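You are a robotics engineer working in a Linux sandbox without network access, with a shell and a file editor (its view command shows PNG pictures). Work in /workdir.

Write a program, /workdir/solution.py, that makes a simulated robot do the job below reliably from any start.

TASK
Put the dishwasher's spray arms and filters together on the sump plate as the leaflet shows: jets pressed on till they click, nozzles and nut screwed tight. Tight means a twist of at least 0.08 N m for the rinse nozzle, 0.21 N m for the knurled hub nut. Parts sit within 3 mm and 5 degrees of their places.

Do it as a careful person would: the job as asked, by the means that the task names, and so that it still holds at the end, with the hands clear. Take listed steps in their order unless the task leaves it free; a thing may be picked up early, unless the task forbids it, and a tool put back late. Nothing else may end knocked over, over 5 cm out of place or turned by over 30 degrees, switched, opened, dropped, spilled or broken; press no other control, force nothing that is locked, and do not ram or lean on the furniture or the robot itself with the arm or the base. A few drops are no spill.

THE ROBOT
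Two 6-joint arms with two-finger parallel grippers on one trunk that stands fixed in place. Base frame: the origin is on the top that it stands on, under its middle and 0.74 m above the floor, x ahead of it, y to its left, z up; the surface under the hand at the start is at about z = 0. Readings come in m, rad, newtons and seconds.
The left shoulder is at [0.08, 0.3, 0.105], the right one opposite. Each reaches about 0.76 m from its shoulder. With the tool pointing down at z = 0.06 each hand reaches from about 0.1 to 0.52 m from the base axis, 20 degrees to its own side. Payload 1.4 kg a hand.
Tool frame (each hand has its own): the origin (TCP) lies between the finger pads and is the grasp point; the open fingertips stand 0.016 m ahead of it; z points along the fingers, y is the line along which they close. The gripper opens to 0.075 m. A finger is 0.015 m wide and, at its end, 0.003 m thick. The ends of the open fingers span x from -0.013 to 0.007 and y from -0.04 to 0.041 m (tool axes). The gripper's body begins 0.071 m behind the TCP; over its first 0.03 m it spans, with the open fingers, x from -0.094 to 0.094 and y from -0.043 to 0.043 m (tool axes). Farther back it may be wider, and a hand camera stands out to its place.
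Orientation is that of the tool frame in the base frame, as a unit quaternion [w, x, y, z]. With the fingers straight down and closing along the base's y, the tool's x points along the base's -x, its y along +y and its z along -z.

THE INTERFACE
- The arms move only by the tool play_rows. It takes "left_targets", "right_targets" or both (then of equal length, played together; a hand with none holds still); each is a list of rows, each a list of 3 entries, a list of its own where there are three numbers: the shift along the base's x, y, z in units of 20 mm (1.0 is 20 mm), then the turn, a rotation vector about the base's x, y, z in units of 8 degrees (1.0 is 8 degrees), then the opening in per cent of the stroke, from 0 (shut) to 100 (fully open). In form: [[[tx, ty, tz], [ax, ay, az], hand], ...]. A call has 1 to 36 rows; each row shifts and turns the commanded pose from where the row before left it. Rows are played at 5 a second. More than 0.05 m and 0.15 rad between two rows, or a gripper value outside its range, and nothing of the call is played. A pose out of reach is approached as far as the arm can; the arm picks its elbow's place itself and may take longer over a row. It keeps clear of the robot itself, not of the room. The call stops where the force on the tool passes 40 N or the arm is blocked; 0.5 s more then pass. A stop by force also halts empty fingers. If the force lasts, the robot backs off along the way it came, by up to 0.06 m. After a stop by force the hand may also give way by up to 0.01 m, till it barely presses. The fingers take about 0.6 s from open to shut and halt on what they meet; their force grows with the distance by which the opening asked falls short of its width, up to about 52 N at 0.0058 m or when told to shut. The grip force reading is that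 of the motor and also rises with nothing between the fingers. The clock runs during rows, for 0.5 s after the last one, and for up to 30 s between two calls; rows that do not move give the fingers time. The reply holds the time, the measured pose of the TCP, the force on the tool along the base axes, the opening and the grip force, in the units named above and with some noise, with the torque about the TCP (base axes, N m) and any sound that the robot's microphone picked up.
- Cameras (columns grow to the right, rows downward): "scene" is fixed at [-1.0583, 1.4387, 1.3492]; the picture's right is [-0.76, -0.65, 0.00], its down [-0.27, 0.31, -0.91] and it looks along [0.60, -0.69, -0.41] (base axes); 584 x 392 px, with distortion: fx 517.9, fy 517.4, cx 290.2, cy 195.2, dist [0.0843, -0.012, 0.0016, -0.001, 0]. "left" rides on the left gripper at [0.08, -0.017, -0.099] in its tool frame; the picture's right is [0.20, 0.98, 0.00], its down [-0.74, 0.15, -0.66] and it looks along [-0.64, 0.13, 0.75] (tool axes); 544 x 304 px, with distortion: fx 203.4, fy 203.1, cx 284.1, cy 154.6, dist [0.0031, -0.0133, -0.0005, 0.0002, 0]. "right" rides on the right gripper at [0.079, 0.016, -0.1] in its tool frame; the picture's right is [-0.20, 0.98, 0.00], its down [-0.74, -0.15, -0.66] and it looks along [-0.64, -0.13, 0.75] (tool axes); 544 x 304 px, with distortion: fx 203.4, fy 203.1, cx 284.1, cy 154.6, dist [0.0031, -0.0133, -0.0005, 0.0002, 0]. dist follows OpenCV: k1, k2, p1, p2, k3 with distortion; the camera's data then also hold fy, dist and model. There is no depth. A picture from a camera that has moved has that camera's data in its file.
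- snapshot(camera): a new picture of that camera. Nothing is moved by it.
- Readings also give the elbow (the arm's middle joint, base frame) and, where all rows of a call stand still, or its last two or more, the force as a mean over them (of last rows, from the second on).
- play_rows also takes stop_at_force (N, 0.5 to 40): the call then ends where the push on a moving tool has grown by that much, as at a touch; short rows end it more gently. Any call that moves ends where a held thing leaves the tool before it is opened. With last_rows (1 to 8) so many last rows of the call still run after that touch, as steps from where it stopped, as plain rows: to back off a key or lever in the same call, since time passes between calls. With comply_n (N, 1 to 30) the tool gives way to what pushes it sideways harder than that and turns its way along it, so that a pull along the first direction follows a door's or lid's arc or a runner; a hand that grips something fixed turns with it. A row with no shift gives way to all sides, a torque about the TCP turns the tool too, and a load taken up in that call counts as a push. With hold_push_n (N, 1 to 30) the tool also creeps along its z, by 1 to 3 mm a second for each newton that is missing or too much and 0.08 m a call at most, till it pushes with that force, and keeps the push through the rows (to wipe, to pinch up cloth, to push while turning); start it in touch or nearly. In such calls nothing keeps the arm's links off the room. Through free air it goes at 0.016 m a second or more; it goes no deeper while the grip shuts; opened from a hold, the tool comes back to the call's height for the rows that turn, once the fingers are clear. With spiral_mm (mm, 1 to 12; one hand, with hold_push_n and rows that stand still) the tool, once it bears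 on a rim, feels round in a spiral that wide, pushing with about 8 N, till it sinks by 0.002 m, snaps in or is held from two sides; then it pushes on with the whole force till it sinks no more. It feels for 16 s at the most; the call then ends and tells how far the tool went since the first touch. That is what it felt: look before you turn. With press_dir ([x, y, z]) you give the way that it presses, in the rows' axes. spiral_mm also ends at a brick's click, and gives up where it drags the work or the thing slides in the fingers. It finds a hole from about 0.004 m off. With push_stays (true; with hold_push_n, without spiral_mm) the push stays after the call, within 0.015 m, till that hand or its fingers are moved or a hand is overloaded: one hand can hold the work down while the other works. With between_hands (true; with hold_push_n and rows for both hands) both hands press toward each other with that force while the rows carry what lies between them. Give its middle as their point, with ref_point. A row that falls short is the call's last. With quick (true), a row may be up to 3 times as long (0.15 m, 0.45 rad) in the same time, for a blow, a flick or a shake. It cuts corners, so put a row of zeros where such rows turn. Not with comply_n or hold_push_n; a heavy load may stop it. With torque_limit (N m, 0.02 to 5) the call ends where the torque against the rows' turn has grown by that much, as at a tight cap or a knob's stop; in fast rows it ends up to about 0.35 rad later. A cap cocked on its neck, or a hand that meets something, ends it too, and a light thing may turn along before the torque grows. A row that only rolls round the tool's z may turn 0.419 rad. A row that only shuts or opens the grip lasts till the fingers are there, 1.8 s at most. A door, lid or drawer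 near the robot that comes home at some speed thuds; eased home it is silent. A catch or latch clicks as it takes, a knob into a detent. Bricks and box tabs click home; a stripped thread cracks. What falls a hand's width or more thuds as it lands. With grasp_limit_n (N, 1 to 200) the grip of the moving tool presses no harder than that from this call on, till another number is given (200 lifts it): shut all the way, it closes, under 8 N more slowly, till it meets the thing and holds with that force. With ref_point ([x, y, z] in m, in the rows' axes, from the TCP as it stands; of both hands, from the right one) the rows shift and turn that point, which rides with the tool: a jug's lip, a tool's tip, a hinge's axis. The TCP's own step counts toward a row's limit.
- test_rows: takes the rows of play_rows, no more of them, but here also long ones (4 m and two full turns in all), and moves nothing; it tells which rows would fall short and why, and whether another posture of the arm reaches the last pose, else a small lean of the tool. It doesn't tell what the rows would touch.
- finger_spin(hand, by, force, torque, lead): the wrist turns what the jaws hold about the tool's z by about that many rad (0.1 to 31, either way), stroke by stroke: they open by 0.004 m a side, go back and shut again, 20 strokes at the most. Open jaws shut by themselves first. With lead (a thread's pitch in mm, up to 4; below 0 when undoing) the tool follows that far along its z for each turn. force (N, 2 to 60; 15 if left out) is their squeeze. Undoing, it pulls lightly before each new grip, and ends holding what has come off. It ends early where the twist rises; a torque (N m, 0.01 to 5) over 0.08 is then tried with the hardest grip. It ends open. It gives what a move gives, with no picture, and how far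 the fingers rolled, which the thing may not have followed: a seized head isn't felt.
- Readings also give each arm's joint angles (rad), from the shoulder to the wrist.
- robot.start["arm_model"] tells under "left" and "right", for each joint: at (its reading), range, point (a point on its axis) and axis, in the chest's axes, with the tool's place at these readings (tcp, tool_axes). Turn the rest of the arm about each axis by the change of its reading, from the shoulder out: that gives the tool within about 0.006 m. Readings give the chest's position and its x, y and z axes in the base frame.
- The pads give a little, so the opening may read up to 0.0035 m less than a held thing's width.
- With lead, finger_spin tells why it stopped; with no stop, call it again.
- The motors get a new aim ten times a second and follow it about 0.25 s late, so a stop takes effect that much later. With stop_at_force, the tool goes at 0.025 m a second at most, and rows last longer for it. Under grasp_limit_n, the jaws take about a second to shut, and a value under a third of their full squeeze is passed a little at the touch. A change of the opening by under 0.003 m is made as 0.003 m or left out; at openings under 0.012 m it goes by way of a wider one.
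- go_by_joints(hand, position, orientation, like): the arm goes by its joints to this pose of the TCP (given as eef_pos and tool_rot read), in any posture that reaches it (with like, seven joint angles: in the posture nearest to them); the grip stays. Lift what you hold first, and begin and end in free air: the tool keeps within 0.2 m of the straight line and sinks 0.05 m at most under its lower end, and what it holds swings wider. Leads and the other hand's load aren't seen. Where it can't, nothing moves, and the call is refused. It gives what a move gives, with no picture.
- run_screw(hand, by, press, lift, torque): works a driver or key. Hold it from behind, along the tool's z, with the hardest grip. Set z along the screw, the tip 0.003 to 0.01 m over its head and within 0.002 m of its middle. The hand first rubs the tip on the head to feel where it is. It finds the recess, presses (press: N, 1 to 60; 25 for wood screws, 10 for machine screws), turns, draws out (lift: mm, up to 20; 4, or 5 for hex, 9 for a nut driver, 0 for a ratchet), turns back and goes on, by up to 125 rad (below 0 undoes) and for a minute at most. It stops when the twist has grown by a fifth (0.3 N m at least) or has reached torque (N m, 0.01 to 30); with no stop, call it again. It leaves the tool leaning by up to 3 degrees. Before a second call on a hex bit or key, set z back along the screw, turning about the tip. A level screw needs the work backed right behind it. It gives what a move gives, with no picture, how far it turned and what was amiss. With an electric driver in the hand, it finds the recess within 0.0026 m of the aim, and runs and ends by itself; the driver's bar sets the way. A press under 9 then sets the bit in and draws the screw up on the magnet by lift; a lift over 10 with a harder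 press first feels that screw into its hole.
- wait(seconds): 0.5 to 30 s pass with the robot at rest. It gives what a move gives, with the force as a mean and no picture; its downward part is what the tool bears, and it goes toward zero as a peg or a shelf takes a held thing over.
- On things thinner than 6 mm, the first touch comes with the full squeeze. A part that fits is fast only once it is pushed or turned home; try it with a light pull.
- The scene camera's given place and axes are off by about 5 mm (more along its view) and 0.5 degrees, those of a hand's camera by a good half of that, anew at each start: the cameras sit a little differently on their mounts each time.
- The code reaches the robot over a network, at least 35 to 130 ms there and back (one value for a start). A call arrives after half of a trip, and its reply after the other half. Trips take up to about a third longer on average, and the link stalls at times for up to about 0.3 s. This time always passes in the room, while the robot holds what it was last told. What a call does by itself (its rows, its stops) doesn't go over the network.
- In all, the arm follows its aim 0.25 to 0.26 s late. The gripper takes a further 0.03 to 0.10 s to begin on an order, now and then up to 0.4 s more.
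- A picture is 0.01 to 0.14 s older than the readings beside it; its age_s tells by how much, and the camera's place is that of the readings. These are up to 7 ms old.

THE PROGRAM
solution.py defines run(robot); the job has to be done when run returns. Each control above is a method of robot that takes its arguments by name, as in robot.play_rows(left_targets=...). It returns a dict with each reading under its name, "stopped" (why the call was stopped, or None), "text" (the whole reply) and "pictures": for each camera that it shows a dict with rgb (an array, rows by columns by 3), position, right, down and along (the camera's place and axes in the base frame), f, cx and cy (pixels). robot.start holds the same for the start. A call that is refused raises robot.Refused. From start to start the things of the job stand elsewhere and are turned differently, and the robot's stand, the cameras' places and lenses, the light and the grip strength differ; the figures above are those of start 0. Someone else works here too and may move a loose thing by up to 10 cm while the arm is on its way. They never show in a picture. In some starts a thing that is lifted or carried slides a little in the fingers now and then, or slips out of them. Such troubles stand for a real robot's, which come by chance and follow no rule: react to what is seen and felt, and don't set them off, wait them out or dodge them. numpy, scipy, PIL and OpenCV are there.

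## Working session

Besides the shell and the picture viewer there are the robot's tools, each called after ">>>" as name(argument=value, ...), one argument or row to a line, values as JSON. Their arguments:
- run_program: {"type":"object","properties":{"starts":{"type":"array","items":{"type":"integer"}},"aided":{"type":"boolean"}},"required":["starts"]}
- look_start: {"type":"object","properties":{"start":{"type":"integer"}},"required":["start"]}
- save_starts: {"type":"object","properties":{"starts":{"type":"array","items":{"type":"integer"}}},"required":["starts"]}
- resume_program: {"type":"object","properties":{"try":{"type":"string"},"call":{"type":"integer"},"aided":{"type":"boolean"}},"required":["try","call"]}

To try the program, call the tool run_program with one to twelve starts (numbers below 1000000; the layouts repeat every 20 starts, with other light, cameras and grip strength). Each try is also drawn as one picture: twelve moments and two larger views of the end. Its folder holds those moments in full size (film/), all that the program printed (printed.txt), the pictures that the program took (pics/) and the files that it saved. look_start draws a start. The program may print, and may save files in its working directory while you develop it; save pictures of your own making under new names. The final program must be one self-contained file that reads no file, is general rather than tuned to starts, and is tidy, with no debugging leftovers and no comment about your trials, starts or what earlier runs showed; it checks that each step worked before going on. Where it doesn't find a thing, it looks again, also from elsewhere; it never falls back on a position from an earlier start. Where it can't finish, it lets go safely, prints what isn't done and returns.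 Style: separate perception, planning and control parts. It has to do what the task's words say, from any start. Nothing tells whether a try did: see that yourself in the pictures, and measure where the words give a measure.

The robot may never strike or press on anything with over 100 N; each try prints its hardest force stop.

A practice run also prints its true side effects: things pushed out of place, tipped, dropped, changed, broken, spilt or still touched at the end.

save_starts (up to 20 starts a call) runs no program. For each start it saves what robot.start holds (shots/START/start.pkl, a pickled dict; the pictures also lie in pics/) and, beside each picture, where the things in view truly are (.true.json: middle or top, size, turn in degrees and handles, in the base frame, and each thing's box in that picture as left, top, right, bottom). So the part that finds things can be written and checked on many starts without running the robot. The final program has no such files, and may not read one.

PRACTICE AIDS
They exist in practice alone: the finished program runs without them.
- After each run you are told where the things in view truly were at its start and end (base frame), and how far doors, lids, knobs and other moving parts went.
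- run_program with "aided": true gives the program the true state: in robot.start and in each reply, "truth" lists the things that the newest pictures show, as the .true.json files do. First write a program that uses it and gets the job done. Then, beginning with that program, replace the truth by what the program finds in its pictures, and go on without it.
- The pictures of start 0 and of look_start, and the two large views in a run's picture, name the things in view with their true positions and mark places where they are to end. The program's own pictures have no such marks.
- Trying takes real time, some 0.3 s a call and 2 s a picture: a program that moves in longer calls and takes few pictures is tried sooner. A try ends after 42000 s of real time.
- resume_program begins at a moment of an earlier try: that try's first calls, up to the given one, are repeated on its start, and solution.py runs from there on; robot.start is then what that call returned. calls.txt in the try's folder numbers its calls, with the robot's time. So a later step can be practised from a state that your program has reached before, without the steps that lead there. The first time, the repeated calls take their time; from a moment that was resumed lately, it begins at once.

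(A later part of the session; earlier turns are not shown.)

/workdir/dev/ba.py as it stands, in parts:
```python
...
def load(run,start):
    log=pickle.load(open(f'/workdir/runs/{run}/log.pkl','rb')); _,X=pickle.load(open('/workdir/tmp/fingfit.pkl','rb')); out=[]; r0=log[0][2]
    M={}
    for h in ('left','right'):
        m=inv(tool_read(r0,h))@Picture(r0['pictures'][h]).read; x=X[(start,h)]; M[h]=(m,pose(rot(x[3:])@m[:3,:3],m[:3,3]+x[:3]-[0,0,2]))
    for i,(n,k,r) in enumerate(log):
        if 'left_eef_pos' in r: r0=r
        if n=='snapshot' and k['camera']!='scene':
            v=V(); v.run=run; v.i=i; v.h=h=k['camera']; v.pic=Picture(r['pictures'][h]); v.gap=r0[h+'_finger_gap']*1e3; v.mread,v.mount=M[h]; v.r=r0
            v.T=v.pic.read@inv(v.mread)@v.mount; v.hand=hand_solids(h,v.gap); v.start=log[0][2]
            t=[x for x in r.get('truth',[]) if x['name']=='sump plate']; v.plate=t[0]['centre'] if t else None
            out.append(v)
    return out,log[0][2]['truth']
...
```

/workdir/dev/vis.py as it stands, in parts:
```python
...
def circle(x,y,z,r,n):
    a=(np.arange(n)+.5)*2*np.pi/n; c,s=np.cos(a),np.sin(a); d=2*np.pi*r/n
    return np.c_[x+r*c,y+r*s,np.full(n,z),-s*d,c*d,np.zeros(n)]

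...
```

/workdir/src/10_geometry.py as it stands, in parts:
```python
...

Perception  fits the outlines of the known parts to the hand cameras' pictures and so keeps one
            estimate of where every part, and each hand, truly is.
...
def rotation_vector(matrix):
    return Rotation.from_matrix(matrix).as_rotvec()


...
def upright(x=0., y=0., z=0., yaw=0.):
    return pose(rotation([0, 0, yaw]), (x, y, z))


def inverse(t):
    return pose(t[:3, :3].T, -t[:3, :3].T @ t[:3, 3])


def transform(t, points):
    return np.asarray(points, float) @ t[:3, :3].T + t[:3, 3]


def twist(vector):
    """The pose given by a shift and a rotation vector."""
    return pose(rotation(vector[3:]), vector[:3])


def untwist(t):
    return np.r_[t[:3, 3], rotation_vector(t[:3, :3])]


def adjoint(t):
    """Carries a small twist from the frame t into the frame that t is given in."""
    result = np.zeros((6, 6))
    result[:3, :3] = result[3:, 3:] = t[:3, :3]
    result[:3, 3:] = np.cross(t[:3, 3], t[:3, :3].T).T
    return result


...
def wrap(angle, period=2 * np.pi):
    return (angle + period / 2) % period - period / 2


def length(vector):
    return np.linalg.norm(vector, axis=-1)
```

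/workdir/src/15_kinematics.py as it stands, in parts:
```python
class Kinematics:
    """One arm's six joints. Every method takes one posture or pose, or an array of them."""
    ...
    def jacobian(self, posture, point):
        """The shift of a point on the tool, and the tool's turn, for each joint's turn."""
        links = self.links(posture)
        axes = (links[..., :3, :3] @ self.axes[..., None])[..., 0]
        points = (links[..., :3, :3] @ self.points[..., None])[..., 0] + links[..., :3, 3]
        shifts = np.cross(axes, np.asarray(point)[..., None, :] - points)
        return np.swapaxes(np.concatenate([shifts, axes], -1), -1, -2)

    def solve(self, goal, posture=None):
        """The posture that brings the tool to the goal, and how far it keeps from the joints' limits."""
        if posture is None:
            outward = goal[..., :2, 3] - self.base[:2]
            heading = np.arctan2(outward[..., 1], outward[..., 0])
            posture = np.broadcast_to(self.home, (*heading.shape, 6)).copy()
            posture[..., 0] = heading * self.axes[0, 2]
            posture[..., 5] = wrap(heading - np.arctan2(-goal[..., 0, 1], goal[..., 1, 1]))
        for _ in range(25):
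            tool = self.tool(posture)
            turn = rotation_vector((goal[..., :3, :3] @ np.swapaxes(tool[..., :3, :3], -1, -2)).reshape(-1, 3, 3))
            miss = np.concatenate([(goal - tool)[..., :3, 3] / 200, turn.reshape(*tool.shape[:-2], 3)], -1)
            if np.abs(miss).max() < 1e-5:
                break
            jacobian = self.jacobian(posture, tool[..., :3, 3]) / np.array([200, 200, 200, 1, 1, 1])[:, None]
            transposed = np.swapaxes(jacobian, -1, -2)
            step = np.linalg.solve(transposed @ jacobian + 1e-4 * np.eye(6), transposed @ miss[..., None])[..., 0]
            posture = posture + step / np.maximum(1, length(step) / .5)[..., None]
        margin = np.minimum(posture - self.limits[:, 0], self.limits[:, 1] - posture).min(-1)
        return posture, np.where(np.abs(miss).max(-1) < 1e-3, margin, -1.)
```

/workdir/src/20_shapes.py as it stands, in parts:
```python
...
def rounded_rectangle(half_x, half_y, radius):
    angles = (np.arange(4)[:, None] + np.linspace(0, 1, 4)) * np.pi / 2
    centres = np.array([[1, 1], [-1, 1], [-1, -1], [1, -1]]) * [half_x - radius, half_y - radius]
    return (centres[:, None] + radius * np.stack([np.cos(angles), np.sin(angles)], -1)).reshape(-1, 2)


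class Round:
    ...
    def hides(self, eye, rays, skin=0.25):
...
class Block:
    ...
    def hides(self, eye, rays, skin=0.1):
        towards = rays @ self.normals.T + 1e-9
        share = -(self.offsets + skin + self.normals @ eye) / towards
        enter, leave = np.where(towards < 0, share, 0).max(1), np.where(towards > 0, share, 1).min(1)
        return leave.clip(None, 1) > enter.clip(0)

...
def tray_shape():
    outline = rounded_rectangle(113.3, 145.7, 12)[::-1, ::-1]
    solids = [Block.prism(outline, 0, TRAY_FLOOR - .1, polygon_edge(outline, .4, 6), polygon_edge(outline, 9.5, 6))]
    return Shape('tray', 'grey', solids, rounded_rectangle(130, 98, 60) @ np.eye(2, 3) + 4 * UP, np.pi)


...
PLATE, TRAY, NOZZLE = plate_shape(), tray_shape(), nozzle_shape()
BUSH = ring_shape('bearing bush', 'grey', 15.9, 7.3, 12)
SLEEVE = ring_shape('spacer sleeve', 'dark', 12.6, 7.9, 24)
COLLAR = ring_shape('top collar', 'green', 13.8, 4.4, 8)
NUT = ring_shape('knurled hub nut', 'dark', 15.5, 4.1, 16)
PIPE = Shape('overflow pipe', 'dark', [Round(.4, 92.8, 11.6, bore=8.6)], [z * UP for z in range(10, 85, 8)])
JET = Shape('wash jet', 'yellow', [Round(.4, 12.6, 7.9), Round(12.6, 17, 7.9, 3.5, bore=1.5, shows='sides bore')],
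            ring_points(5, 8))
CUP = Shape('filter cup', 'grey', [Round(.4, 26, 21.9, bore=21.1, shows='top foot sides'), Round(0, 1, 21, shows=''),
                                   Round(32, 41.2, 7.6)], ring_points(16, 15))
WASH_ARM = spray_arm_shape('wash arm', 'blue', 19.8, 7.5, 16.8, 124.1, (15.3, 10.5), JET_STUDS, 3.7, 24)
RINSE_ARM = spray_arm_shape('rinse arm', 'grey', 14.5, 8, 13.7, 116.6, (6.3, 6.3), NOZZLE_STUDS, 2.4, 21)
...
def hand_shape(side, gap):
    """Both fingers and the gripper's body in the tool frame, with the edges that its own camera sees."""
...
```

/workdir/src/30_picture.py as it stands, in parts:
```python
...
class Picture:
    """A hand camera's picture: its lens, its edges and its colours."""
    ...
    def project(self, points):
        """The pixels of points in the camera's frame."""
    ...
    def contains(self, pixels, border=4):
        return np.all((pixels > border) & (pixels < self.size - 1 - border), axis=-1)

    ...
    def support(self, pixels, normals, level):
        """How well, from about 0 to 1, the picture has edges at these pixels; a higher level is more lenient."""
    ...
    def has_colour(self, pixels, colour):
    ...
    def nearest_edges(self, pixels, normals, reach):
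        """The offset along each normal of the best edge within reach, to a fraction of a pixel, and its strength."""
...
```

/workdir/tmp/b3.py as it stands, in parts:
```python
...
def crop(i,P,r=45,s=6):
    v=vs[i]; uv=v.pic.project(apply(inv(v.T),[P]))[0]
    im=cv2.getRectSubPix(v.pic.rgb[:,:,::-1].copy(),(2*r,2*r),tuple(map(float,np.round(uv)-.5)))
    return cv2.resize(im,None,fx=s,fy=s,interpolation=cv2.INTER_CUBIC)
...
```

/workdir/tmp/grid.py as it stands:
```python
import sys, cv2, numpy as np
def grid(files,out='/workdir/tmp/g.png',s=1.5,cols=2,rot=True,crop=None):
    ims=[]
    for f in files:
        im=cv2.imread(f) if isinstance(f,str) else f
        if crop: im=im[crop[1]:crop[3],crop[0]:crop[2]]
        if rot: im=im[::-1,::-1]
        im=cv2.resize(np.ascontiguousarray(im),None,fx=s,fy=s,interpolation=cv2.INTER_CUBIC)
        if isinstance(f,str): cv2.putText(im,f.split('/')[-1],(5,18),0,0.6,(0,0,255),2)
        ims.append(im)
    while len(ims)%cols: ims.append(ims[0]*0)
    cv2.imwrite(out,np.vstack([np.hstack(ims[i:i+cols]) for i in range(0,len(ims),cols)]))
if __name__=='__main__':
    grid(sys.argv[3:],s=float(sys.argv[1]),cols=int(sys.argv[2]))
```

```bash
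cd /workdir/src && python3 - <<'E'
import re
s=open('20_shapes.py').read()
s=s.replace("rounded_rectangle(113.3, 145.7, 12)[::-1, ::-1]","rounded_rectangle(145.7, 113.3, 12)")
open('20_shapes.py','w').write(s)
s=open('15_kinematics.py').read()
s=s.replace("""            posture[..., 0] = heading * self.axes[0, 2]
            posture[..., 5] = wrap(heading - np.arctan2(-goal[..., 0, 1], goal[..., 1, 1]))
""","""            posture[..., 0] = self.axes[0, 2] * heading
            posture[..., 5] = self.axes[0, 2] * wrap(heading - np.arctan2(-goal[..., 0, 1], goal[..., 1, 1]))
""")
open('15_kinematics.py','w').write(s)
E
cat > 40_scene.py <<'E'


# ======================================================================== perception: the scene

def spread(shift, turn):
    """Six standard deviations: of a shift (one number or three), and of a turn in degrees (likewise)."""
    return np.r_[np.broadcast_to(shift, 3), np.broadcast_to(turn, 3) * DEG]


class Frame:
    """A pose within a parent frame, whose six errors are part of the scene's Kalman filter."""

    def __init__(self, scene, parent, local, deviation):
        self.parent, self.local, self.index = parent, local, scene.enrol(self, deviation)

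    def own_pose(self, error):
        return self.local @ twist(error)

    def own_twists(self):
        return adjoint(self.pose())

    def absorb(self, error):
        self.local = self.own_pose(error)

    def pose(self, errors=None):
        """The pose in the base frame, or what it would be with these corrections."""
        own = self.own_pose(np.zeros(6) if errors is None else errors[self.index])
        return own if self.parent is None else self.parent.pose(errors) @ own

    def twists(self, size):
        """How each error of the scene moves this frame, as twists in the base frame."""
        result = np.zeros((6, size)) if self.parent is None else self.parent.twists(size)
        result[:, self.index] += self.own_twists()
        return result

    def rides_on(self, frame):
        return self is frame or (self.parent is not None and self.parent.rides_on(frame))

    @property
    def place(self):
        return self.pose()[:3, 3]


class Joints(Frame):
    """The tool as the joint readings place it; its errors are the readings' offsets."""

    def __init__(self, scene, parent, kinematics):
        super().__init__(scene, parent, None, np.array([.5, .7, .7, 2.2, 2.2, 2.2]) * DEG)
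        self.kinematics, self.posture, self.offsets = kinematics, kinematics.home, np.zeros(6)

    def own_pose(self, error):
        return self.kinematics.tool(self.posture + self.offsets + error)

    def own_twists(self):
        return adjoint(self.parent.pose()) @ self.kinematics.jacobian(self.posture + self.offsets, np.zeros(3))

    def absorb(self, error):
        self.offsets = self.offsets + error


class Thing(Frame):
    def __init__(self, scene, shape, parent, local, deviation):
        super().__init__(scene, parent, local, deviation)
        self.shape = shape
        self.fit, self.seen = 1., 0.    # how well it matched the last picture, and what share of it was in view


class Hand:
    """Where an arm's tool and camera truly are, given its readings."""

    WANDER = spread(.8, .25)    # the error that changes from posture to posture

    def __init__(self, scene, start, side):
        self.scene, self.side, self.kinematics = scene, side, Kinematics(start, side)
        self.base = Frame(scene, None, np.eye(4), spread(15, (.5, .9, .3)))
        self.joints = Joints(scene, self.base, self.kinematics)
        self.flange = Frame(scene, self.joints, np.eye(4), spread((1, 1, 2), .1))
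        self.tool = Frame(scene, self.flange, np.eye(4), self.WANDER)
        mount = inverse(self.kinematics.home_tool) @ Picture(start['pictures'][side]).read_pose
        self.camera = Frame(scene, self.tool, pose(place=-2 * UP) @ mount, spread(2.5, .25))
        self.gap = 1000 * start[side + '_finger_gap']
        self.fingers = Thing(scene, hand_shape(side, self.gap), self.tool, np.eye(4), spread(.01, .01))
        scene.constrain(self.tool, None, spread(3, 90))

    def follow(self, posture, gap):
        """Takes in a new reading."""
        travel = length(posture - self.joints.posture)
        if travel > 3e-4:
            kept = np.exp(-(travel + .015) / .6)
            self.tool.local = twist(kept * untwist(self.tool.local))
            self.scene.loosen(self.tool, np.sqrt(1 - kept ** 2) * self.WANDER, kept)
        self.joints.posture = posture
        if abs(gap - self.gap) > .3:
            self.gap, self.fingers.shape = gap, hand_shape(self.side, gap)

    def tool_at(self, posture):
        """The tool's true pose at these readings."""
        return (self.base.local @ self.kinematics.tool(posture + self.joints.offsets)
                @ self.flange.local @ self.tool.local)

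    def posture_for(self, goal, near=None):
        """The readings at which the tool truly is at the goal, and their margin to the joints' limits."""
        goal = inverse(self.base.local) @ goal @ inverse(self.flange.local @ self.tool.local)
        posture, margin = self.kinematics.solve(goal, None if near is None else near + self.joints.offsets)
        posture = posture - self.joints.offsets
        return posture, np.where(margin > -1, self.kinematics.margin(posture), -1.)


class Sight:
    """The edges of one thing that a camera should see."""

    def __init__(self, picture, camera, shape, where, screens):
        edges = shape.edges(transform(inverse(where), camera[:3, 3]))
        relative = inverse(camera) @ where
        points = transform(relative, edges[:, :3])
        pixels = picture.project(points)
        stretch = picture.project(points + .1 * edges[:, 3:] @ relative[:3, :3].T) - pixels
        visible = ~shape.hides(*self._rays(camera, where, transform(where, edges[:, :3])))
        whole = max(visible.sum(), 1)
        visible &= picture.contains(pixels) & (length(points[:, :2]) < 1.6 * points[:, 2]) & (length(stretch) > .01)
        for other, there in screens:
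            if visible.any():
                eye, rays = self._rays(camera, there, transform(where, edges[visible, :3]))
                if length(np.cross(rays / length(rays)[:, None], eye)).min() < np.hypot(other.reach, other.height):
                    visible[visible] = ~other.hides(eye, rays, skin=-1. if other.name == 'hand' else 0.)
        self.share = visible.sum() / whole
        self.own_points, self.points = edges[visible, :3], points[visible]
        self.normals = stretch[visible, ::-1] * [1, -1] / length(stretch[visible])[:, None]
        self.weights = np.minimum(length(stretch[visible]) * 10 / 3, 1)

    @staticmethod
    def _rays(camera, where, points):
        eye = transform(inverse(where), camera[:3, 3])
        return eye, transform(inverse(where), points) - eye

    def gradients(self, picture, points):
        """How far a twist of the thing, in the camera's frame, moves each edge along its normal."""
        pixels = picture.project(points)
        slopes = np.einsum('kni,ni->nk', picture.project(points + .01 * np.eye(3)[:, None]) - pixels, self.normals) * 100
        return np.c_[slopes, np.cross(points, slopes)]

    def match(self, picture, points):
        return self.weights @ picture.support(picture.project(points), self.normals, 0) / max(self.weights.sum(), 4)


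def best_shift(picture, points, normals, weights, twists, random):
    """Searches a normal distribution for the motion of the points that best lays them on the picture's edges.

    twists holds, for each point, the twist that one standard deviation of each unknown gives it.
    """
    moves = twists[:, :3] + np.cross(twists[:, 3:], points[:, :, None], axis=1)
    moves, count = moves.transpose(2, 0, 1), twists.shape[2]
    mean, root = np.zeros(count), 1.2 * np.eye(count)
    for step in range(9):
        trials = mean + random.standard_normal((400 if step else 1500, count)) @ root.T
        pixels = picture.project(points + np.tensordot(trials, moves, 1))
        scatter = np.sqrt(np.percentile(pixels.var(0).sum(-1), 80))
        if scatter < .6:
            break
        level = int(scatter > 1.8) + int(scatter > 6)
        scores = picture.support(pixels, normals, level) @ weights - (trials ** 2).sum(1) / 2
        best = trials[np.argsort(-scores)[:24]]
        mean, root = best.mean(0), np.linalg.cholesky(.85 * np.cov(best.T).reshape(count, -1) + .15 * root @ root.T)
    return mean


class Scene:
    """A Kalman filter over the poses of all things and the errors of both arms."""

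    def __init__(self, start):
        self.frames, self.things, self.covariance = [], [], np.zeros((0, 0))
        self.random = np.random.default_rng(0)
        self.hands = {side: Hand(self, start, side) for side in ('left', 'right')}

    @property
    def size(self):
        return len(self.covariance)

    def enrol(self, frame, deviation):
        index = slice(self.size, self.size + 6)
        self.covariance = np.pad(self.covariance, (0, 6))
        self.covariance[index, index] = np.diag(deviation ** 2)
        self.frames.append(frame)
        return index

    def add(self, shape, where, deviation, seen_by):
        """Enters a thing that stands on the table, located relative to the camera that saw it."""
        thing = Thing(self, shape, None, where, deviation * [0, 0, 1, 1, 1, 0] + spread((40, 40, 0), (0, 0, 20)))
        self.constrain(thing, seen_by, deviation + spread((0, 0, 99), (99, 99, 0)))
        self.things.append(thing)
        return thing

    def loosen(self, frame, deviation, kept=1.):
        """Makes a frame's pose less certain, as when it may have moved."""
        self.covariance[frame.index] *= kept
        self.covariance[:, frame.index] *= kept
        self.covariance[frame.index, frame.index] += np.diag(deviation ** 2)

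    def relative_twists(self, frame, reference):
        twists = frame.twists(self.size) - (0 if reference is None else reference.twists(self.size))
        return adjoint(inverse(frame.pose())) @ twists

    def constrain(self, frame, reference, deviation, miss=np.zeros(6)):
        """Takes in that a frame's pose relative to another is off by `miss`, give or take the deviation."""
        rows = self.relative_twists(frame, reference)
        gain = self.covariance @ rows.T @ np.linalg.inv(rows @ self.covariance @ rows.T + np.diag(deviation ** 2))
        self.covariance = self.covariance - gain @ rows @ self.covariance
        self._correct(gain @ miss)

    def reparent(self, thing, parent):
        """From now on the thing moves with another frame."""
        change = np.eye(self.size)
        change[thing.index] = self.relative_twists(thing, parent)
        self.covariance = change @ self.covariance @ change.T
        thing.local = thing.pose() if parent is None else inverse(parent.pose()) @ thing.pose()
        thing.parent = parent

    def put(self, thing, parent, local, deviation):
        """Forgets where the thing was, and takes it to be here."""
        thing.parent, thing.local = parent, local
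        self.loosen(thing, deviation, kept=0.)

    def _correct(self, errors):
        for frame in self.frames:
            frame.absorb(errors[frame.index])

    def screens(self, without=()):
        """The shapes and poses of what can hide something."""
        return [(thing.shape, thing.pose()) for thing in self.things + [hand.fingers for hand in self.hands.values()]
                if thing not in without and thing.shape is not TRAY]

    def _sights(self, picture, hand, things, errors):
        camera = hand.camera.pose(errors)
        screens = {thing: (thing.shape, thing.pose(errors))
                   for thing in self.things + [hand.fingers for hand in self.hands.values()]}
        sights = {}
        for thing in things:
            others = [screen for other, screen in screens.items() if other is not thing and other.shape is not TRAY]
            sight = Sight(picture, camera, *screens[thing], others)
            if sight.weights.sum() > 3:
                sights[thing] = sight
        return sights

    def _align(self, picture, sights, twists):
        """Coarse corrections, sought along the few directions in which the picture may differ most."""
        values, vectors = np.linalg.eigh(self.covariance)
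        root = vectors * np.sqrt(values.clip(0))
        effect = np.zeros((self.size, self.size))
        for thing, sight in sights.items():
            rows = sight.gradients(picture, sight.points) * np.sqrt(sight.weights / sight.weights.sum())[:, None]
            effect += (twists[thing] @ root).T @ (rows.T @ rows) @ twists[thing] @ root
        values, vectors = np.linalg.eigh(effect)
        modes = root @ vectors[:, -10:][:, values[-10:] > .5]
        if not modes.size:
            return np.zeros(self.size)
        samples = []
        for thing, sight in sights.items():
            every = slice(0, None, 1 + len(sight.points) // (900 // (len(sights) + 5)))
            weights = sight.weights[every] * 4 * np.sqrt(sight.weights.sum()) / sight.weights[every].sum()
            samples.append((sight.points[every], sight.normals[every], weights,
                            np.repeat([twists[thing] @ modes], len(weights), axis=0)))
        return modes @ best_shift(picture, *map(np.concatenate, zip(*samples)), self.random)

    def observe(self, picture, hand, things=None):
        """Fits the things to a picture from this hand, and notes on each how well it matched."""
        things = self.things if things is None else things
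        errors = np.zeros(self.size)
        sights = self._sights(picture, hand, things, errors)
        to_camera, camera_twists = adjoint(inverse(hand.camera.pose())), hand.camera.twists(self.size)
        twists = {thing: to_camera @ (thing.twists(self.size) - camera_twists) for thing in things}
        if sights:
            errors = self._align(picture, sights, twists)
            sights = self._sights(picture, hand, things, errors)
        for reach in (3, 2.5, 2, 2, 1.5, 1.5):
            information, pull = np.zeros((self.size, self.size)), np.zeros(self.size)
            camera = inverse(hand.camera.pose(errors))
            for thing, sight in sights.items():
                points = transform(camera @ thing.pose(errors), sight.own_points)
                offsets, strength = picture.nearest_edges(picture.project(points), sight.normals, reach)
                weights = sight.weights * np.minimum(strength / 10, 1) ** 2 / (1 + (3 * offsets / reach) ** 2) ** 2
                trust = np.clip(sight.match(picture, points) / .15 - .7, 0 if reach < 2.5 else .5, 1)
                weights *= trust * min(1, 2 / np.sqrt(weights.sum() + 1e-9)) / .3 ** 2
                rows = sight.gradients(picture, points)
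                information += twists[thing].T @ (rows.T @ (rows * weights[:, None])) @ twists[thing]
                pull += twists[thing].T @ (rows.T @ (weights * offsets))
            covariance = np.linalg.solve(np.eye(self.size) + self.covariance @ information, self.covariance)
            errors = covariance @ (pull + information @ errors)
        self.covariance = (covariance + covariance.T) / 2
        self._correct(errors)
        camera = inverse(hand.camera.pose())
        for thing in things:
            thing.seen = sights[thing].share if thing in sights else 0.
            if thing in sights:
                thing.fit = sights[thing].match(picture, transform(camera @ thing.pose(), sights[thing].own_points))
E
python3 - <<'E'
s=open('/workdir/src/15_kinematics.py').read()
s=s.replace("""        margin = np.minimum(posture - self.limits[:, 0], self.limits[:, 1] - posture).min(-1)
        return posture, np.where(np.abs(miss).max(-1) < 1e-3, margin, -1.)
""","""        return posture, np.abs(miss).max(-1) < 1e-3

    def margin(self, posture):
        return np.minimum(posture - self.limits[:, 0], self.limits[:, 1] - posture).min(-1)
""").replace('and how far it keeps from the joints\' limits."""','and whether there is one."""')
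s+='''
    def read(self, reply, side):
        """The posture that best agrees with both the joint angles and the tool's pose in a reply."""
        posture = np.array(reply[side + '_joint angles'])[self.joints]
        tool = self.tool(posture)
        turn = Rotation.from_quat(np.roll(reply[side + '_tool_rot'], -1)).as_matrix() @ tool[:3, :3].T
        noise = np.array([.2, .2, .2, 8e-4, 8e-4, 8e-4])
        miss = np.r_[1000 * np.array(reply[side + '_eef_pos']) - tool[:3, 3], rotation_vector(turn)] / noise
        rows = self.jacobian(posture, tool[:3, 3]) / noise[:, None]
        return posture + np.linalg.solve(rows.T @ rows + np.eye(6) / 6e-4 ** 2, rows.T @ miss)
'''
open('/workdir/src/15_kinematics.py','w').write(s)
s=open('/workdir/src/40_scene.py').read()
s=s.replace("""        posture, margin = self.kinematics.solve(goal, None if near is None else near + self.joints.offsets)
        posture = posture - self.joints.offsets
        return posture, np.where(margin > -1, self.kinematics.margin(posture), -1.)""","""        posture, found = self.kinematics.solve(goal, None if near is None else near + self.joints.offsets)
        posture = posture - self.joints.offsets
        return posture, np.where(found, self.kinematics.margin(posture), -1.)""")
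open('/workdir/src/40_scene.py','w').write(s)
E
cat > 50_finder.py <<'E'


# ======================================================================== perception: finding things

class Finder:
    """Searches one picture for shapes that stand upright at a known height."""

    def __init__(self, scene, picture, hand):
        self.scene, self.picture, self.hand = scene, picture, hand
        self.camera, self.fingers = hand.camera.pose(), (hand.fingers.shape, hand.fingers.pose())

    def _scores(self, shape, places, yaws, edges, level):
        """How well the edges and the colour of the shape match at each of these places."""
        view = inverse(self.camera)
        turns = view[:3, :3] @ Rotation.from_rotvec(yaws[:, None] * UP).as_matrix()
        origins = transform(view, places)[:, None]
        points = edges[:, :3] @ np.swapaxes(turns, 1, 2) + origins
        pixels = self.picture.project(points)
        along = self.picture.project(points + .1 * edges[:, 3:] @ np.swapaxes(turns, 1, 2)) - pixels
        matches = self.picture.support(pixels, along[..., ::-1] * [1, -1], level).mean(1)
        patch = self.picture.project(shape.patch @ np.swapaxes(turns, 1, 2) + origins)
        return matches * (.25 + .75 * self.picture.has_colour(patch, shape.colour).mean(1))

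    def _outline(self, shape, where, count):
        """Some of the edges that the shape shows at this pose."""
        eye = transform(inverse(where), self.camera[:3, 3])
        edges = shape.edges(eye)
        edges = edges[~shape.hides(eye, edges[:, :3] - eye)]
        return edges[np.linspace(0, len(edges) - 1, min(count, len(edges))).astype(int)]

    def _sweep(self, shape, centre, radius):
        """Scores a grid of places and turns."""
        large = shape.reach > 50
        steps = np.arange(-radius, radius + 1, 6. if large else 2.)
        places = centre + np.array([(x, y, 0) for x in steps for y in steps if np.hypot(x, y) <= radius])
        middles = transform(inverse(self.camera), places + shape.height / 2 * UP)
        pixels = self.picture.project(middles)
        wanted = self.picture.contains(pixels) & (length(middles[:, :2]) < 1.6 * middles[:, 2])
        if shape.colour != 'grey' and not large:
            wanted &= self.picture.has_colour(pixels, shape.colour)
        places = places[wanted]
        bearings = np.arctan2(*(np.vstack([places, centre]) - self.camera[:3, 3]).T[1::-1])
        swing = (bearings[:-1] - bearings[-1]) * (not large)
        found = [np.zeros((0, 5))]
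        for yaw in np.arange(0, shape.period or 1e-3, (4 if large else 20) * DEG) if len(places) else ():
            edges = self._outline(shape, upright(*centre, yaw), 90 if large else 50)
            found.append(np.c_[self._scores(shape, places, yaw + swing, edges, 1 + large), places, yaw + swing])
        return np.vstack(found)

    def _polish(self, shape, place, yaw):
        """The best pose near a rough one."""
        edges = self._outline(shape, upright(*place, yaw), 150)
        size = np.array([1, 1, 0, bool(shape.period) / shape.reach]) * (4 if shape.reach > 50 else 1.5)
        best = np.r_[place, yaw]
        for level, scale in ((1, 1), (1, .6), (0, .4), (0, .2)):
            trials = best + self.scene.random.standard_normal((120, 4)) * size * scale
            best = trials[np.argsort(-self._scores(shape, trials[:, :3], trials[:, 3], edges, level))[:6]].mean(0)
        return upright(*best)

    def rate(self, shape, where, screens):
        """How surely, from about 0 to 1, the shape is at this pose, allowing for what hides it."""
        sight = Sight(self.picture, self.camera, shape, where, screens)
        patch = transform(where, shape.patch)
        pixels = self.picture.project(transform(inverse(self.camera), patch))
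        shown = self.picture.contains(pixels) & ~self.fingers[0].hides(*Sight._rays(self.camera, self.fingers[1], patch))
        colour = self.picture.has_colour(pixels[shown], shape.colour).mean() if shown.any() else 0
        return sight.match(self.picture, sight.points) * min(1, .2 + colour) * min(1, sight.share / .6)

    def find(self, shape, centre, radius, count=1, screens=()):
        """The likeliest poses of the shape within the radius of a point, as (rating, pose), best first."""
        grid, results = self._sweep(shape, np.asarray(centre, float), radius), []
        while len(grid) and len(results) < count + 4:
            _, *place, yaw = grid[grid[:, 0].argmax()]
            where = self._polish(shape, np.array(place), yaw)
            results.append((self.rate(shape, where, [self.fingers, *screens]), where))
            turned = np.abs(wrap(grid[:, 4] - yaw, shape.period or 1)) * shape.reach
            grid = grid[np.maximum(length(grid[:, 1:4] - place), turned) > min(shape.reach, 16)]
        return sorted(results, key=lambda result: -result[0])
E
cat > /workdir/build.py <<'E'
import glob,sys
src=''.join(open(f).read() for f in sorted(glob.glob('/workdir/src/[0-9]*.py')))
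open('/workdir/dev/sol.py','w').write(src)
if 'final' in sys.argv: open('/workdir/solution.py','w').write(src)
E
cat > /workdir/dev/dbg.py <<'E'
import sys; sys.path.insert(0,'/workdir/dev'); sys.path.insert(0,'/workdir/tmp')
import pickle, time
from sol import *
np.set_printoptions(suppress=True,linewidth=200,precision=2)
SH={s.name:s for s in (PLATE,CUP,PIPE,BUSH,WASH_ARM,SLEEVE,RINSE_ARM,COLLAR,NUT,JET,NOZZLE)}
def overlay(scene,pic,hand,things=None,s=3,crop=None):
    im=cv2.resize(pic.rgb[:,:,::-1].astype('u1'),None,fx=s,fy=s,interpolation=cv2.INTER_CUBIC)
    for t,si in scene._sights(pic,hand,scene.things if things is None else things,np.zeros(scene.size)).items():
        for p in pic.project(si.points): cv2.circle(im,tuple(np.round(((p+.5)*s-.5)*16).astype(int)),12,(0,0,255),-1,cv2.LINE_AA,4)
    if crop: im=im[crop[1]*s:crop[3]*s,crop[0]*s:crop[2]*s]
    return im
def truth_pose(t):
    c=np.array(t['centre'])*1e3; s=SH[t['name']]
    return upright(c[0],c[1],t['foot_top_z'][0]*1e3,np.radians(t['yaw']+(90 if s is PLATE else 0)))
def feed(scene,r):
    for h,H in scene.hands.items(): H.follow(H.kinematics.read(r,h),1e3*r[h+'_finger_gap'])
E
cd /workdir; python3 build.py; cat > tmp/t1.py <<'E'
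import sys; sys.path.insert(0,'dev')
from dbg import *
from grid import grid
_,X=pickle.load(open('tmp/fingfit.pkl','rb'))
for s in range(20):
    st=pickle.load(open(f'shots/{s}/start.pkl','rb')); t=time.time(); sc=Scene(st)
    for h,H in sc.hands.items():
        m0=H.camera.local.copy(); pic=Picture(st['pictures'][h]); sc.observe(pic,H,[H.fingers])
        print(s,h,H.camera.local[:3,3]-m0[:3,3],X[(s,h)][:3],round(H.fingers.fit,2),round(time.time()-t,2),end=' | ')
    print()
E
python3 tmp/t1.py
```

```text
0 left [-4.77 -0.86  0.62] [-4.87 -0.63  0.61] 0.77 0.26 | 0 right [ 6.2   1.35 -3.27] [ 6.52  1.01 -2.88] 0.71 0.45 | 
1 left [0.69 0.02 1.39] [-0.73 -0.32  7.51] 0.37 0.22 | 1 right [-0.36 -2.68  4.38] [ 0.23 -3.42  5.02] 0.63 0.41 | 
2 left [ 2.45 -0.08  4.59] [ 2.27 -0.2   4.5 ] 0.77 0.23 | 2 right [ 0.67  3.14 -2.2 ] [ 0.62  2.47 -2.52] 0.7 0.42 | 
3 left [ 1.16 -0.09 -1.34] [ 1.35  0.13 -1.06] 0.76 0.21 | 3 right [-1.   -2.79  4.85] [-0.84 -2.95  5.23] 0.68 0.41 | 
4 left [3.05 1.33 1.72] [2.9  1.17 1.65] 0.75 0.21 | 4 right [-1.27  0.91  2.04] [-0.97 -0.06  2.01] 0.61 0.39 | 
5 left [0.6  4.38 3.59] [0.28 3.86 3.65] 0.76 0.2 | 5 right [-1.29 -2.92 -0.3 ] [-3.19 -4.66  3.39] 0.44 0.38 | 
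6 left [ 1.4  -2.13  2.59] [ 1.48 -2.74  2.52] 0.76 0.19 | 6 right [0.38 0.75 2.91] [0.78 0.47 3.22] 0.7 0.37 | 
7 left [-3.72 -0.16  6.17] [-3.67 -0.45  6.78] 0.74 0.2 | 7 right [-2.37 -0.39 -1.34] [-2.21 -1.17 -1.05] 0.67 0.37 | 
8 left [-0.23  0.73  4.96] [-0.94  0.78  6.93] 0.61 0.2 | 8 right [-4.12  1.9   1.95] [-4.42  1.32  1.78] 0.74 0.37 | 
9 left [2.   1.96 1.11] [1.78 0.97 1.42] 0.73 0.19 | 9 right [0.03 2.78 1.27] [-0.2   2.35  1.18] 0.66 0.37 | 
10 left [ 1.5  -0.26  0.04] [ 1.67 -0.33  0.33] 0.78 0.19 | 10 right [ 1.71  1.13 -1.79] [ 1.56  0.91 -1.6 ] 0.71 0.36 | 
11 left [-1.36  2.33  2.95] [-1.6   1.61  3.31] 0.78 0.19 | 11 right [-3.12  0.03  0.56] [-2.78 -1.05  0.67] 0.74 0.37 | 
12 left [0.01 2.74 3.15] [-0.22  2.23  3.04] 0.75 0.2 | 12 right [-0.39  0.23  0.24] [-0.16 -0.64  0.36] 0.72 0.39 | 
13 left [-2.33 -1.95  1.82] [-2.56 -2.25  1.77] 0.78 0.2 | 13 right [-3.   -0.65  0.74] [-2.92 -1.38  0.36] 0.64 0.37 | 
14 left [2.45 0.36 1.03] [2.49 0.44 0.86] 0.76 0.2 | 14 right [-2.58  0.61  5.07] [-2.61 -0.19  5.09] 0.67 0.38 | 
15 left [-2.52  2.18  5.4 ] [-2.39  2.47  5.49] 0.76 0.2 | 15 right [-0.06  1.47  2.19] [0.62 0.71 2.04] 0.58 0.38 | 
16 left [ 2.31  1.53 -0.63] [ 2.1   0.3  -0.77] 0.75 0.21 | 16 right [ 2.59 -1.98 -0.69] [ 3.19 -3.21 -0.29] 0.63 0.38 | 
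17 left [ 4.1  -0.53  1.45] [ 4.17 -0.28  1.37] 0.75 0.2 | 17 right [ 0.64 -2.1  -3.18] [ 0.9  -3.41 -3.37] 0.77 0.37 | 
18 left [ 2.38 -0.76  3.57] [ 2.34 -0.99  3.36] 0.76 0.21 | 18 right [-0.71 -1.6   1.21] [-0.21 -2.    1.18] 0.6 0.39 | 
19 left [1.79 1.65 2.12] [1.41 1.07 2.07] 0.74 0.22 | 19 right [-0.55  3.54  4.21] [-0.1   2.45  4.36] 0.63 0.39 | 
```

```bash
cd /workdir; python3 - <<'E'
s=open('/workdir/src/40_scene.py').read()
a=s.index("def best_shift"); b=s.index("class Scene")
s=s[:a]+'''def best_shift(picture, points, normals, weights, twists, random):
    """Searches a normal distribution for the motion of the points that best lays them on the picture's edges.

    twists holds, for each point, the twist that one standard deviation of each unknown gives it.
    """
    moves = twists[:, :3] + np.cross(twists[:, 3:], points[:, :, None], axis=1)
    moves, count = moves.transpose(2, 0, 1).astype(np.float32), twists.shape[2]
    mean, root = np.zeros(count), 1.3 * np.eye(count)
    for step in range(14):
        trials = mean + random.standard_normal((300 if step else 900, count)) @ root.T
        pixels = picture.project(points + np.tensordot(trials, moves, 1))
        scatter = np.sqrt(np.percentile(((pixels * normals).sum(-1)).var(0), 70))
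        if scatter < .5:
            break
        level = int(scatter > 1.8) + int(scatter > 6)
        oddness = ((trials ** 2).sum(1) - count).clip(0) / 4
        best = trials[np.argsort(oddness - picture.support(pixels, normals, level) @ weights)[:24]]
        mean, root = best.mean(0), np.linalg.cholesky(.75 * np.cov(best.T).reshape(count, -1) + .25 * root @ root.T)
    return mean


'''+s[b:]
a=s.index("    def observe(")
s=s[:a]+'''    def _refine(self, picture, hand, sights, twists, errors):
        """Fine corrections, their covariance, and how well each thing then matches."""
        for reach in (3, 2.5, 2, 2, 1.5, 1.5):
            information, pull, fits = np.zeros((self.size, self.size)), np.zeros(self.size), {}
            camera = inverse(hand.camera.pose(errors))
            for thing, sight in sights.items():
                points = transform(camera @ thing.pose(errors), sight.own_points)
                offsets, strength = picture.nearest_edges(picture.project(points), sight.normals, reach)
                weights = sight.weights * np.minimum(strength / 10, 1) ** 2 / (1 + (3 * offsets / reach) ** 2) ** 2
                fits[thing] = sight.match(picture, points)
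                trust = np.clip(fits[thing] / .15 - .7, 0 if reach < 2.5 else .5, 1)
                weights *= trust * min(1, 2 / np.sqrt(weights.sum() + 1e-9)) / .3 ** 2
                rows = sight.gradients(picture, points)
                information += twists[thing].T @ (rows.T @ (rows * weights[:, None])) @ twists[thing]
                pull += twists[thing].T @ (rows.T @ (weights * offsets))
            covariance = np.linalg.solve(np.eye(self.size) + self.covariance @ information, self.covariance)
            errors = covariance @ (pull + information @ errors)
        return errors, (covariance + covariance.T) / 2, fits

    def observe(self, picture, hand, things=None, attempts=1):
        """Fits the things to a picture from this hand, and notes on each how well it matched."""
        things = self.things if things is None else things
        expected = self._sights(picture, hand, things, None)
        to_camera, camera_twists = adjoint(inverse(hand.camera.pose())), hand.camera.twists(self.size)
        twists = {thing: to_camera @ (thing.twists(self.size) - camera_twists) for thing in things}
        results = []
        for _ in range(attempts):
            errors = self._align(picture, expected, twists)
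            sights = self._sights(picture, hand, things, errors) if errors.any() else expected
            errors, covariance, fits = self._refine(picture, hand, sights, twists, errors)
            merit = sum(fit * np.sqrt(sights[thing].weights.sum()) for thing, fit in fits.items())
            results.append((merit, errors, covariance, fits, sights))
        _, errors, self.covariance, fits, sights = max(results, key=lambda result: result[0])
        self._correct(errors)
        for thing in things:
            thing.fit, thing.seen = (fits[thing], sights[thing].share) if thing in sights else (thing.fit, 0.)
'''
open('/workdir/src/40_scene.py','w').write(s)
E
python3 build.py; python3 tmp/t1.py
```

```text
0 left [-4.76 -0.87  0.62] [-4.87 -0.63  0.61] 0.77 0.24 | 0 right [ 6.2   1.35 -3.26] [ 6.52  1.01 -2.88] 0.71 0.43 | 
1 left [0.68 0.05 1.3 ] [-0.73 -0.32  7.51] 0.38 0.22 | 1 right [-0.36 -2.69  4.4 ] [ 0.23 -3.42  5.02] 0.62 0.41 | 
2 left [ 2.45 -0.09  4.6 ] [ 2.27 -0.2   4.5 ] 0.77 0.21 | 2 right [ 0.67  3.14 -2.2 ] [ 0.62  2.47 -2.52] 0.7 0.38 | 
3 left [ 1.16 -0.09 -1.34] [ 1.35  0.13 -1.06] 0.75 0.19 | 3 right [-1.   -2.79  4.85] [-0.84 -2.95  5.23] 0.68 0.39 | 
4 left [3.05 1.32 1.71] [2.9  1.17 1.65] 0.74 0.2 | 4 right [-1.28  0.9   2.03] [-0.97 -0.06  2.01] 0.61 0.37 | 
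5 left [0.6  4.39 3.59] [0.28 3.86 3.65] 0.76 0.19 | 5 right [-2.17 -3.72 -1.03] [-3.19 -4.66  3.39] 0.51 0.37 | 
6 left [ 1.4  -2.13  2.58] [ 1.48 -2.74  2.52] 0.76 0.2 | 6 right [0.38 0.75 2.91] [0.78 0.47 3.22] 0.7 0.38 | 
7 left [-2.75  0.28  1.31] [-3.67 -0.45  6.78] 0.38 0.2 | 7 right [-2.37 -0.39 -1.33] [-2.21 -1.17 -1.05] 0.67 0.38 | 
8 left [2.   1.34 1.88] [-0.94  0.78  6.93] 0.4 0.19 | 8 right [-4.11  1.9   1.95] [-4.42  1.32  1.78] 0.74 0.37 | 
9 left [2.   1.96 1.11] [1.78 0.97 1.42] 0.73 0.2 | 9 right [0.04 2.78 1.27] [-0.2   2.35  1.18] 0.66 0.38 | 
10 left [ 1.5  -0.27  0.04] [ 1.67 -0.33  0.33] 0.78 0.19 | 10 right [ 1.72  1.13 -1.8 ] [ 1.56  0.91 -1.6 ] 0.71 0.39 | 
11 left [-1.37  2.33  2.94] [-1.6   1.61  3.31] 0.78 0.19 | 11 right [-3.12  0.04  0.57] [-2.78 -1.05  0.67] 0.74 0.37 | 
12 left [0.01 2.74 3.15] [-0.22  2.23  3.04] 0.75 0.19 | 12 right [-0.39  0.24  0.24] [-0.16 -0.64  0.36] 0.72 0.37 | 
13 left [-2.33 -1.94  1.82] [-2.56 -2.25  1.77] 0.78 0.2 | 13 right [-3.   -0.65  0.75] [-2.92 -1.38  0.36] 0.64 0.36 | 
14 left [2.45 0.36 1.04] [2.49 0.44 0.86] 0.76 0.19 | 14 right [-2.58  0.61  5.09] [-2.61 -0.19  5.09] 0.67 0.38 | 
15 left [-2.52  2.18  5.4 ] [-2.39  2.47  5.49] 0.76 0.22 | 15 right [-0.06  1.46  2.2 ] [0.62 0.71 2.04] 0.58 0.4 | 
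16 left [ 2.31  1.53 -0.63] [ 2.1   0.3  -0.77] 0.75 0.21 | 16 right [ 2.58 -1.98 -0.69] [ 3.19 -3.21 -0.29] 0.63 0.38 | 
17 left [ 4.1  -0.52  1.44] [ 4.17 -0.28  1.37] 0.75 0.2 | 17 right [ 0.65 -2.11 -3.18] [ 0.9  -3.41 -3.37] 0.77 0.38 | 
18 left [ 2.38 -0.76  3.57] [ 2.34 -0.99  3.36] 0.76 0.21 | 18 right [-0.7  -1.62  1.23] [-0.21 -2.    1.18] 0.59 0.42 | 
19 left [1.78 1.65 2.12] [1.41 1.07 2.07] 0.75 0.19 | 19 right [-0.55  3.54  4.2 ] [-0.1   2.45  4.36] 0.63 0.37 | 
```

```bash
cd /workdir; cat > tmp/t2.py <<'E'
import sys; sys.path.insert(0,'dev')
from dbg import *
from grid import grid
ims=[]
for s,h in ((1,'left'),(5,'right')):
    st=pickle.load(open(f'shots/{s}/start.pkl','rb')); sc=Scene(st); H=sc.hands[h]
    pic=Picture(st['pictures'][h]); sc.observe(pic,H,[H.fingers]); ims.append(overlay(sc,pic,H,[H.fingers],2))
    ims.append(cv2.cvtColor(cv2.resize((np.max(pic.maps['thin'],0)*255).astype('u1'),None,fx=2,fy=2),cv2.COLOR_GRAY2BGR))
grid(ims,s=0.85,cols=2)
E
python3 tmp/t2.py
```

```text
(no output)
```

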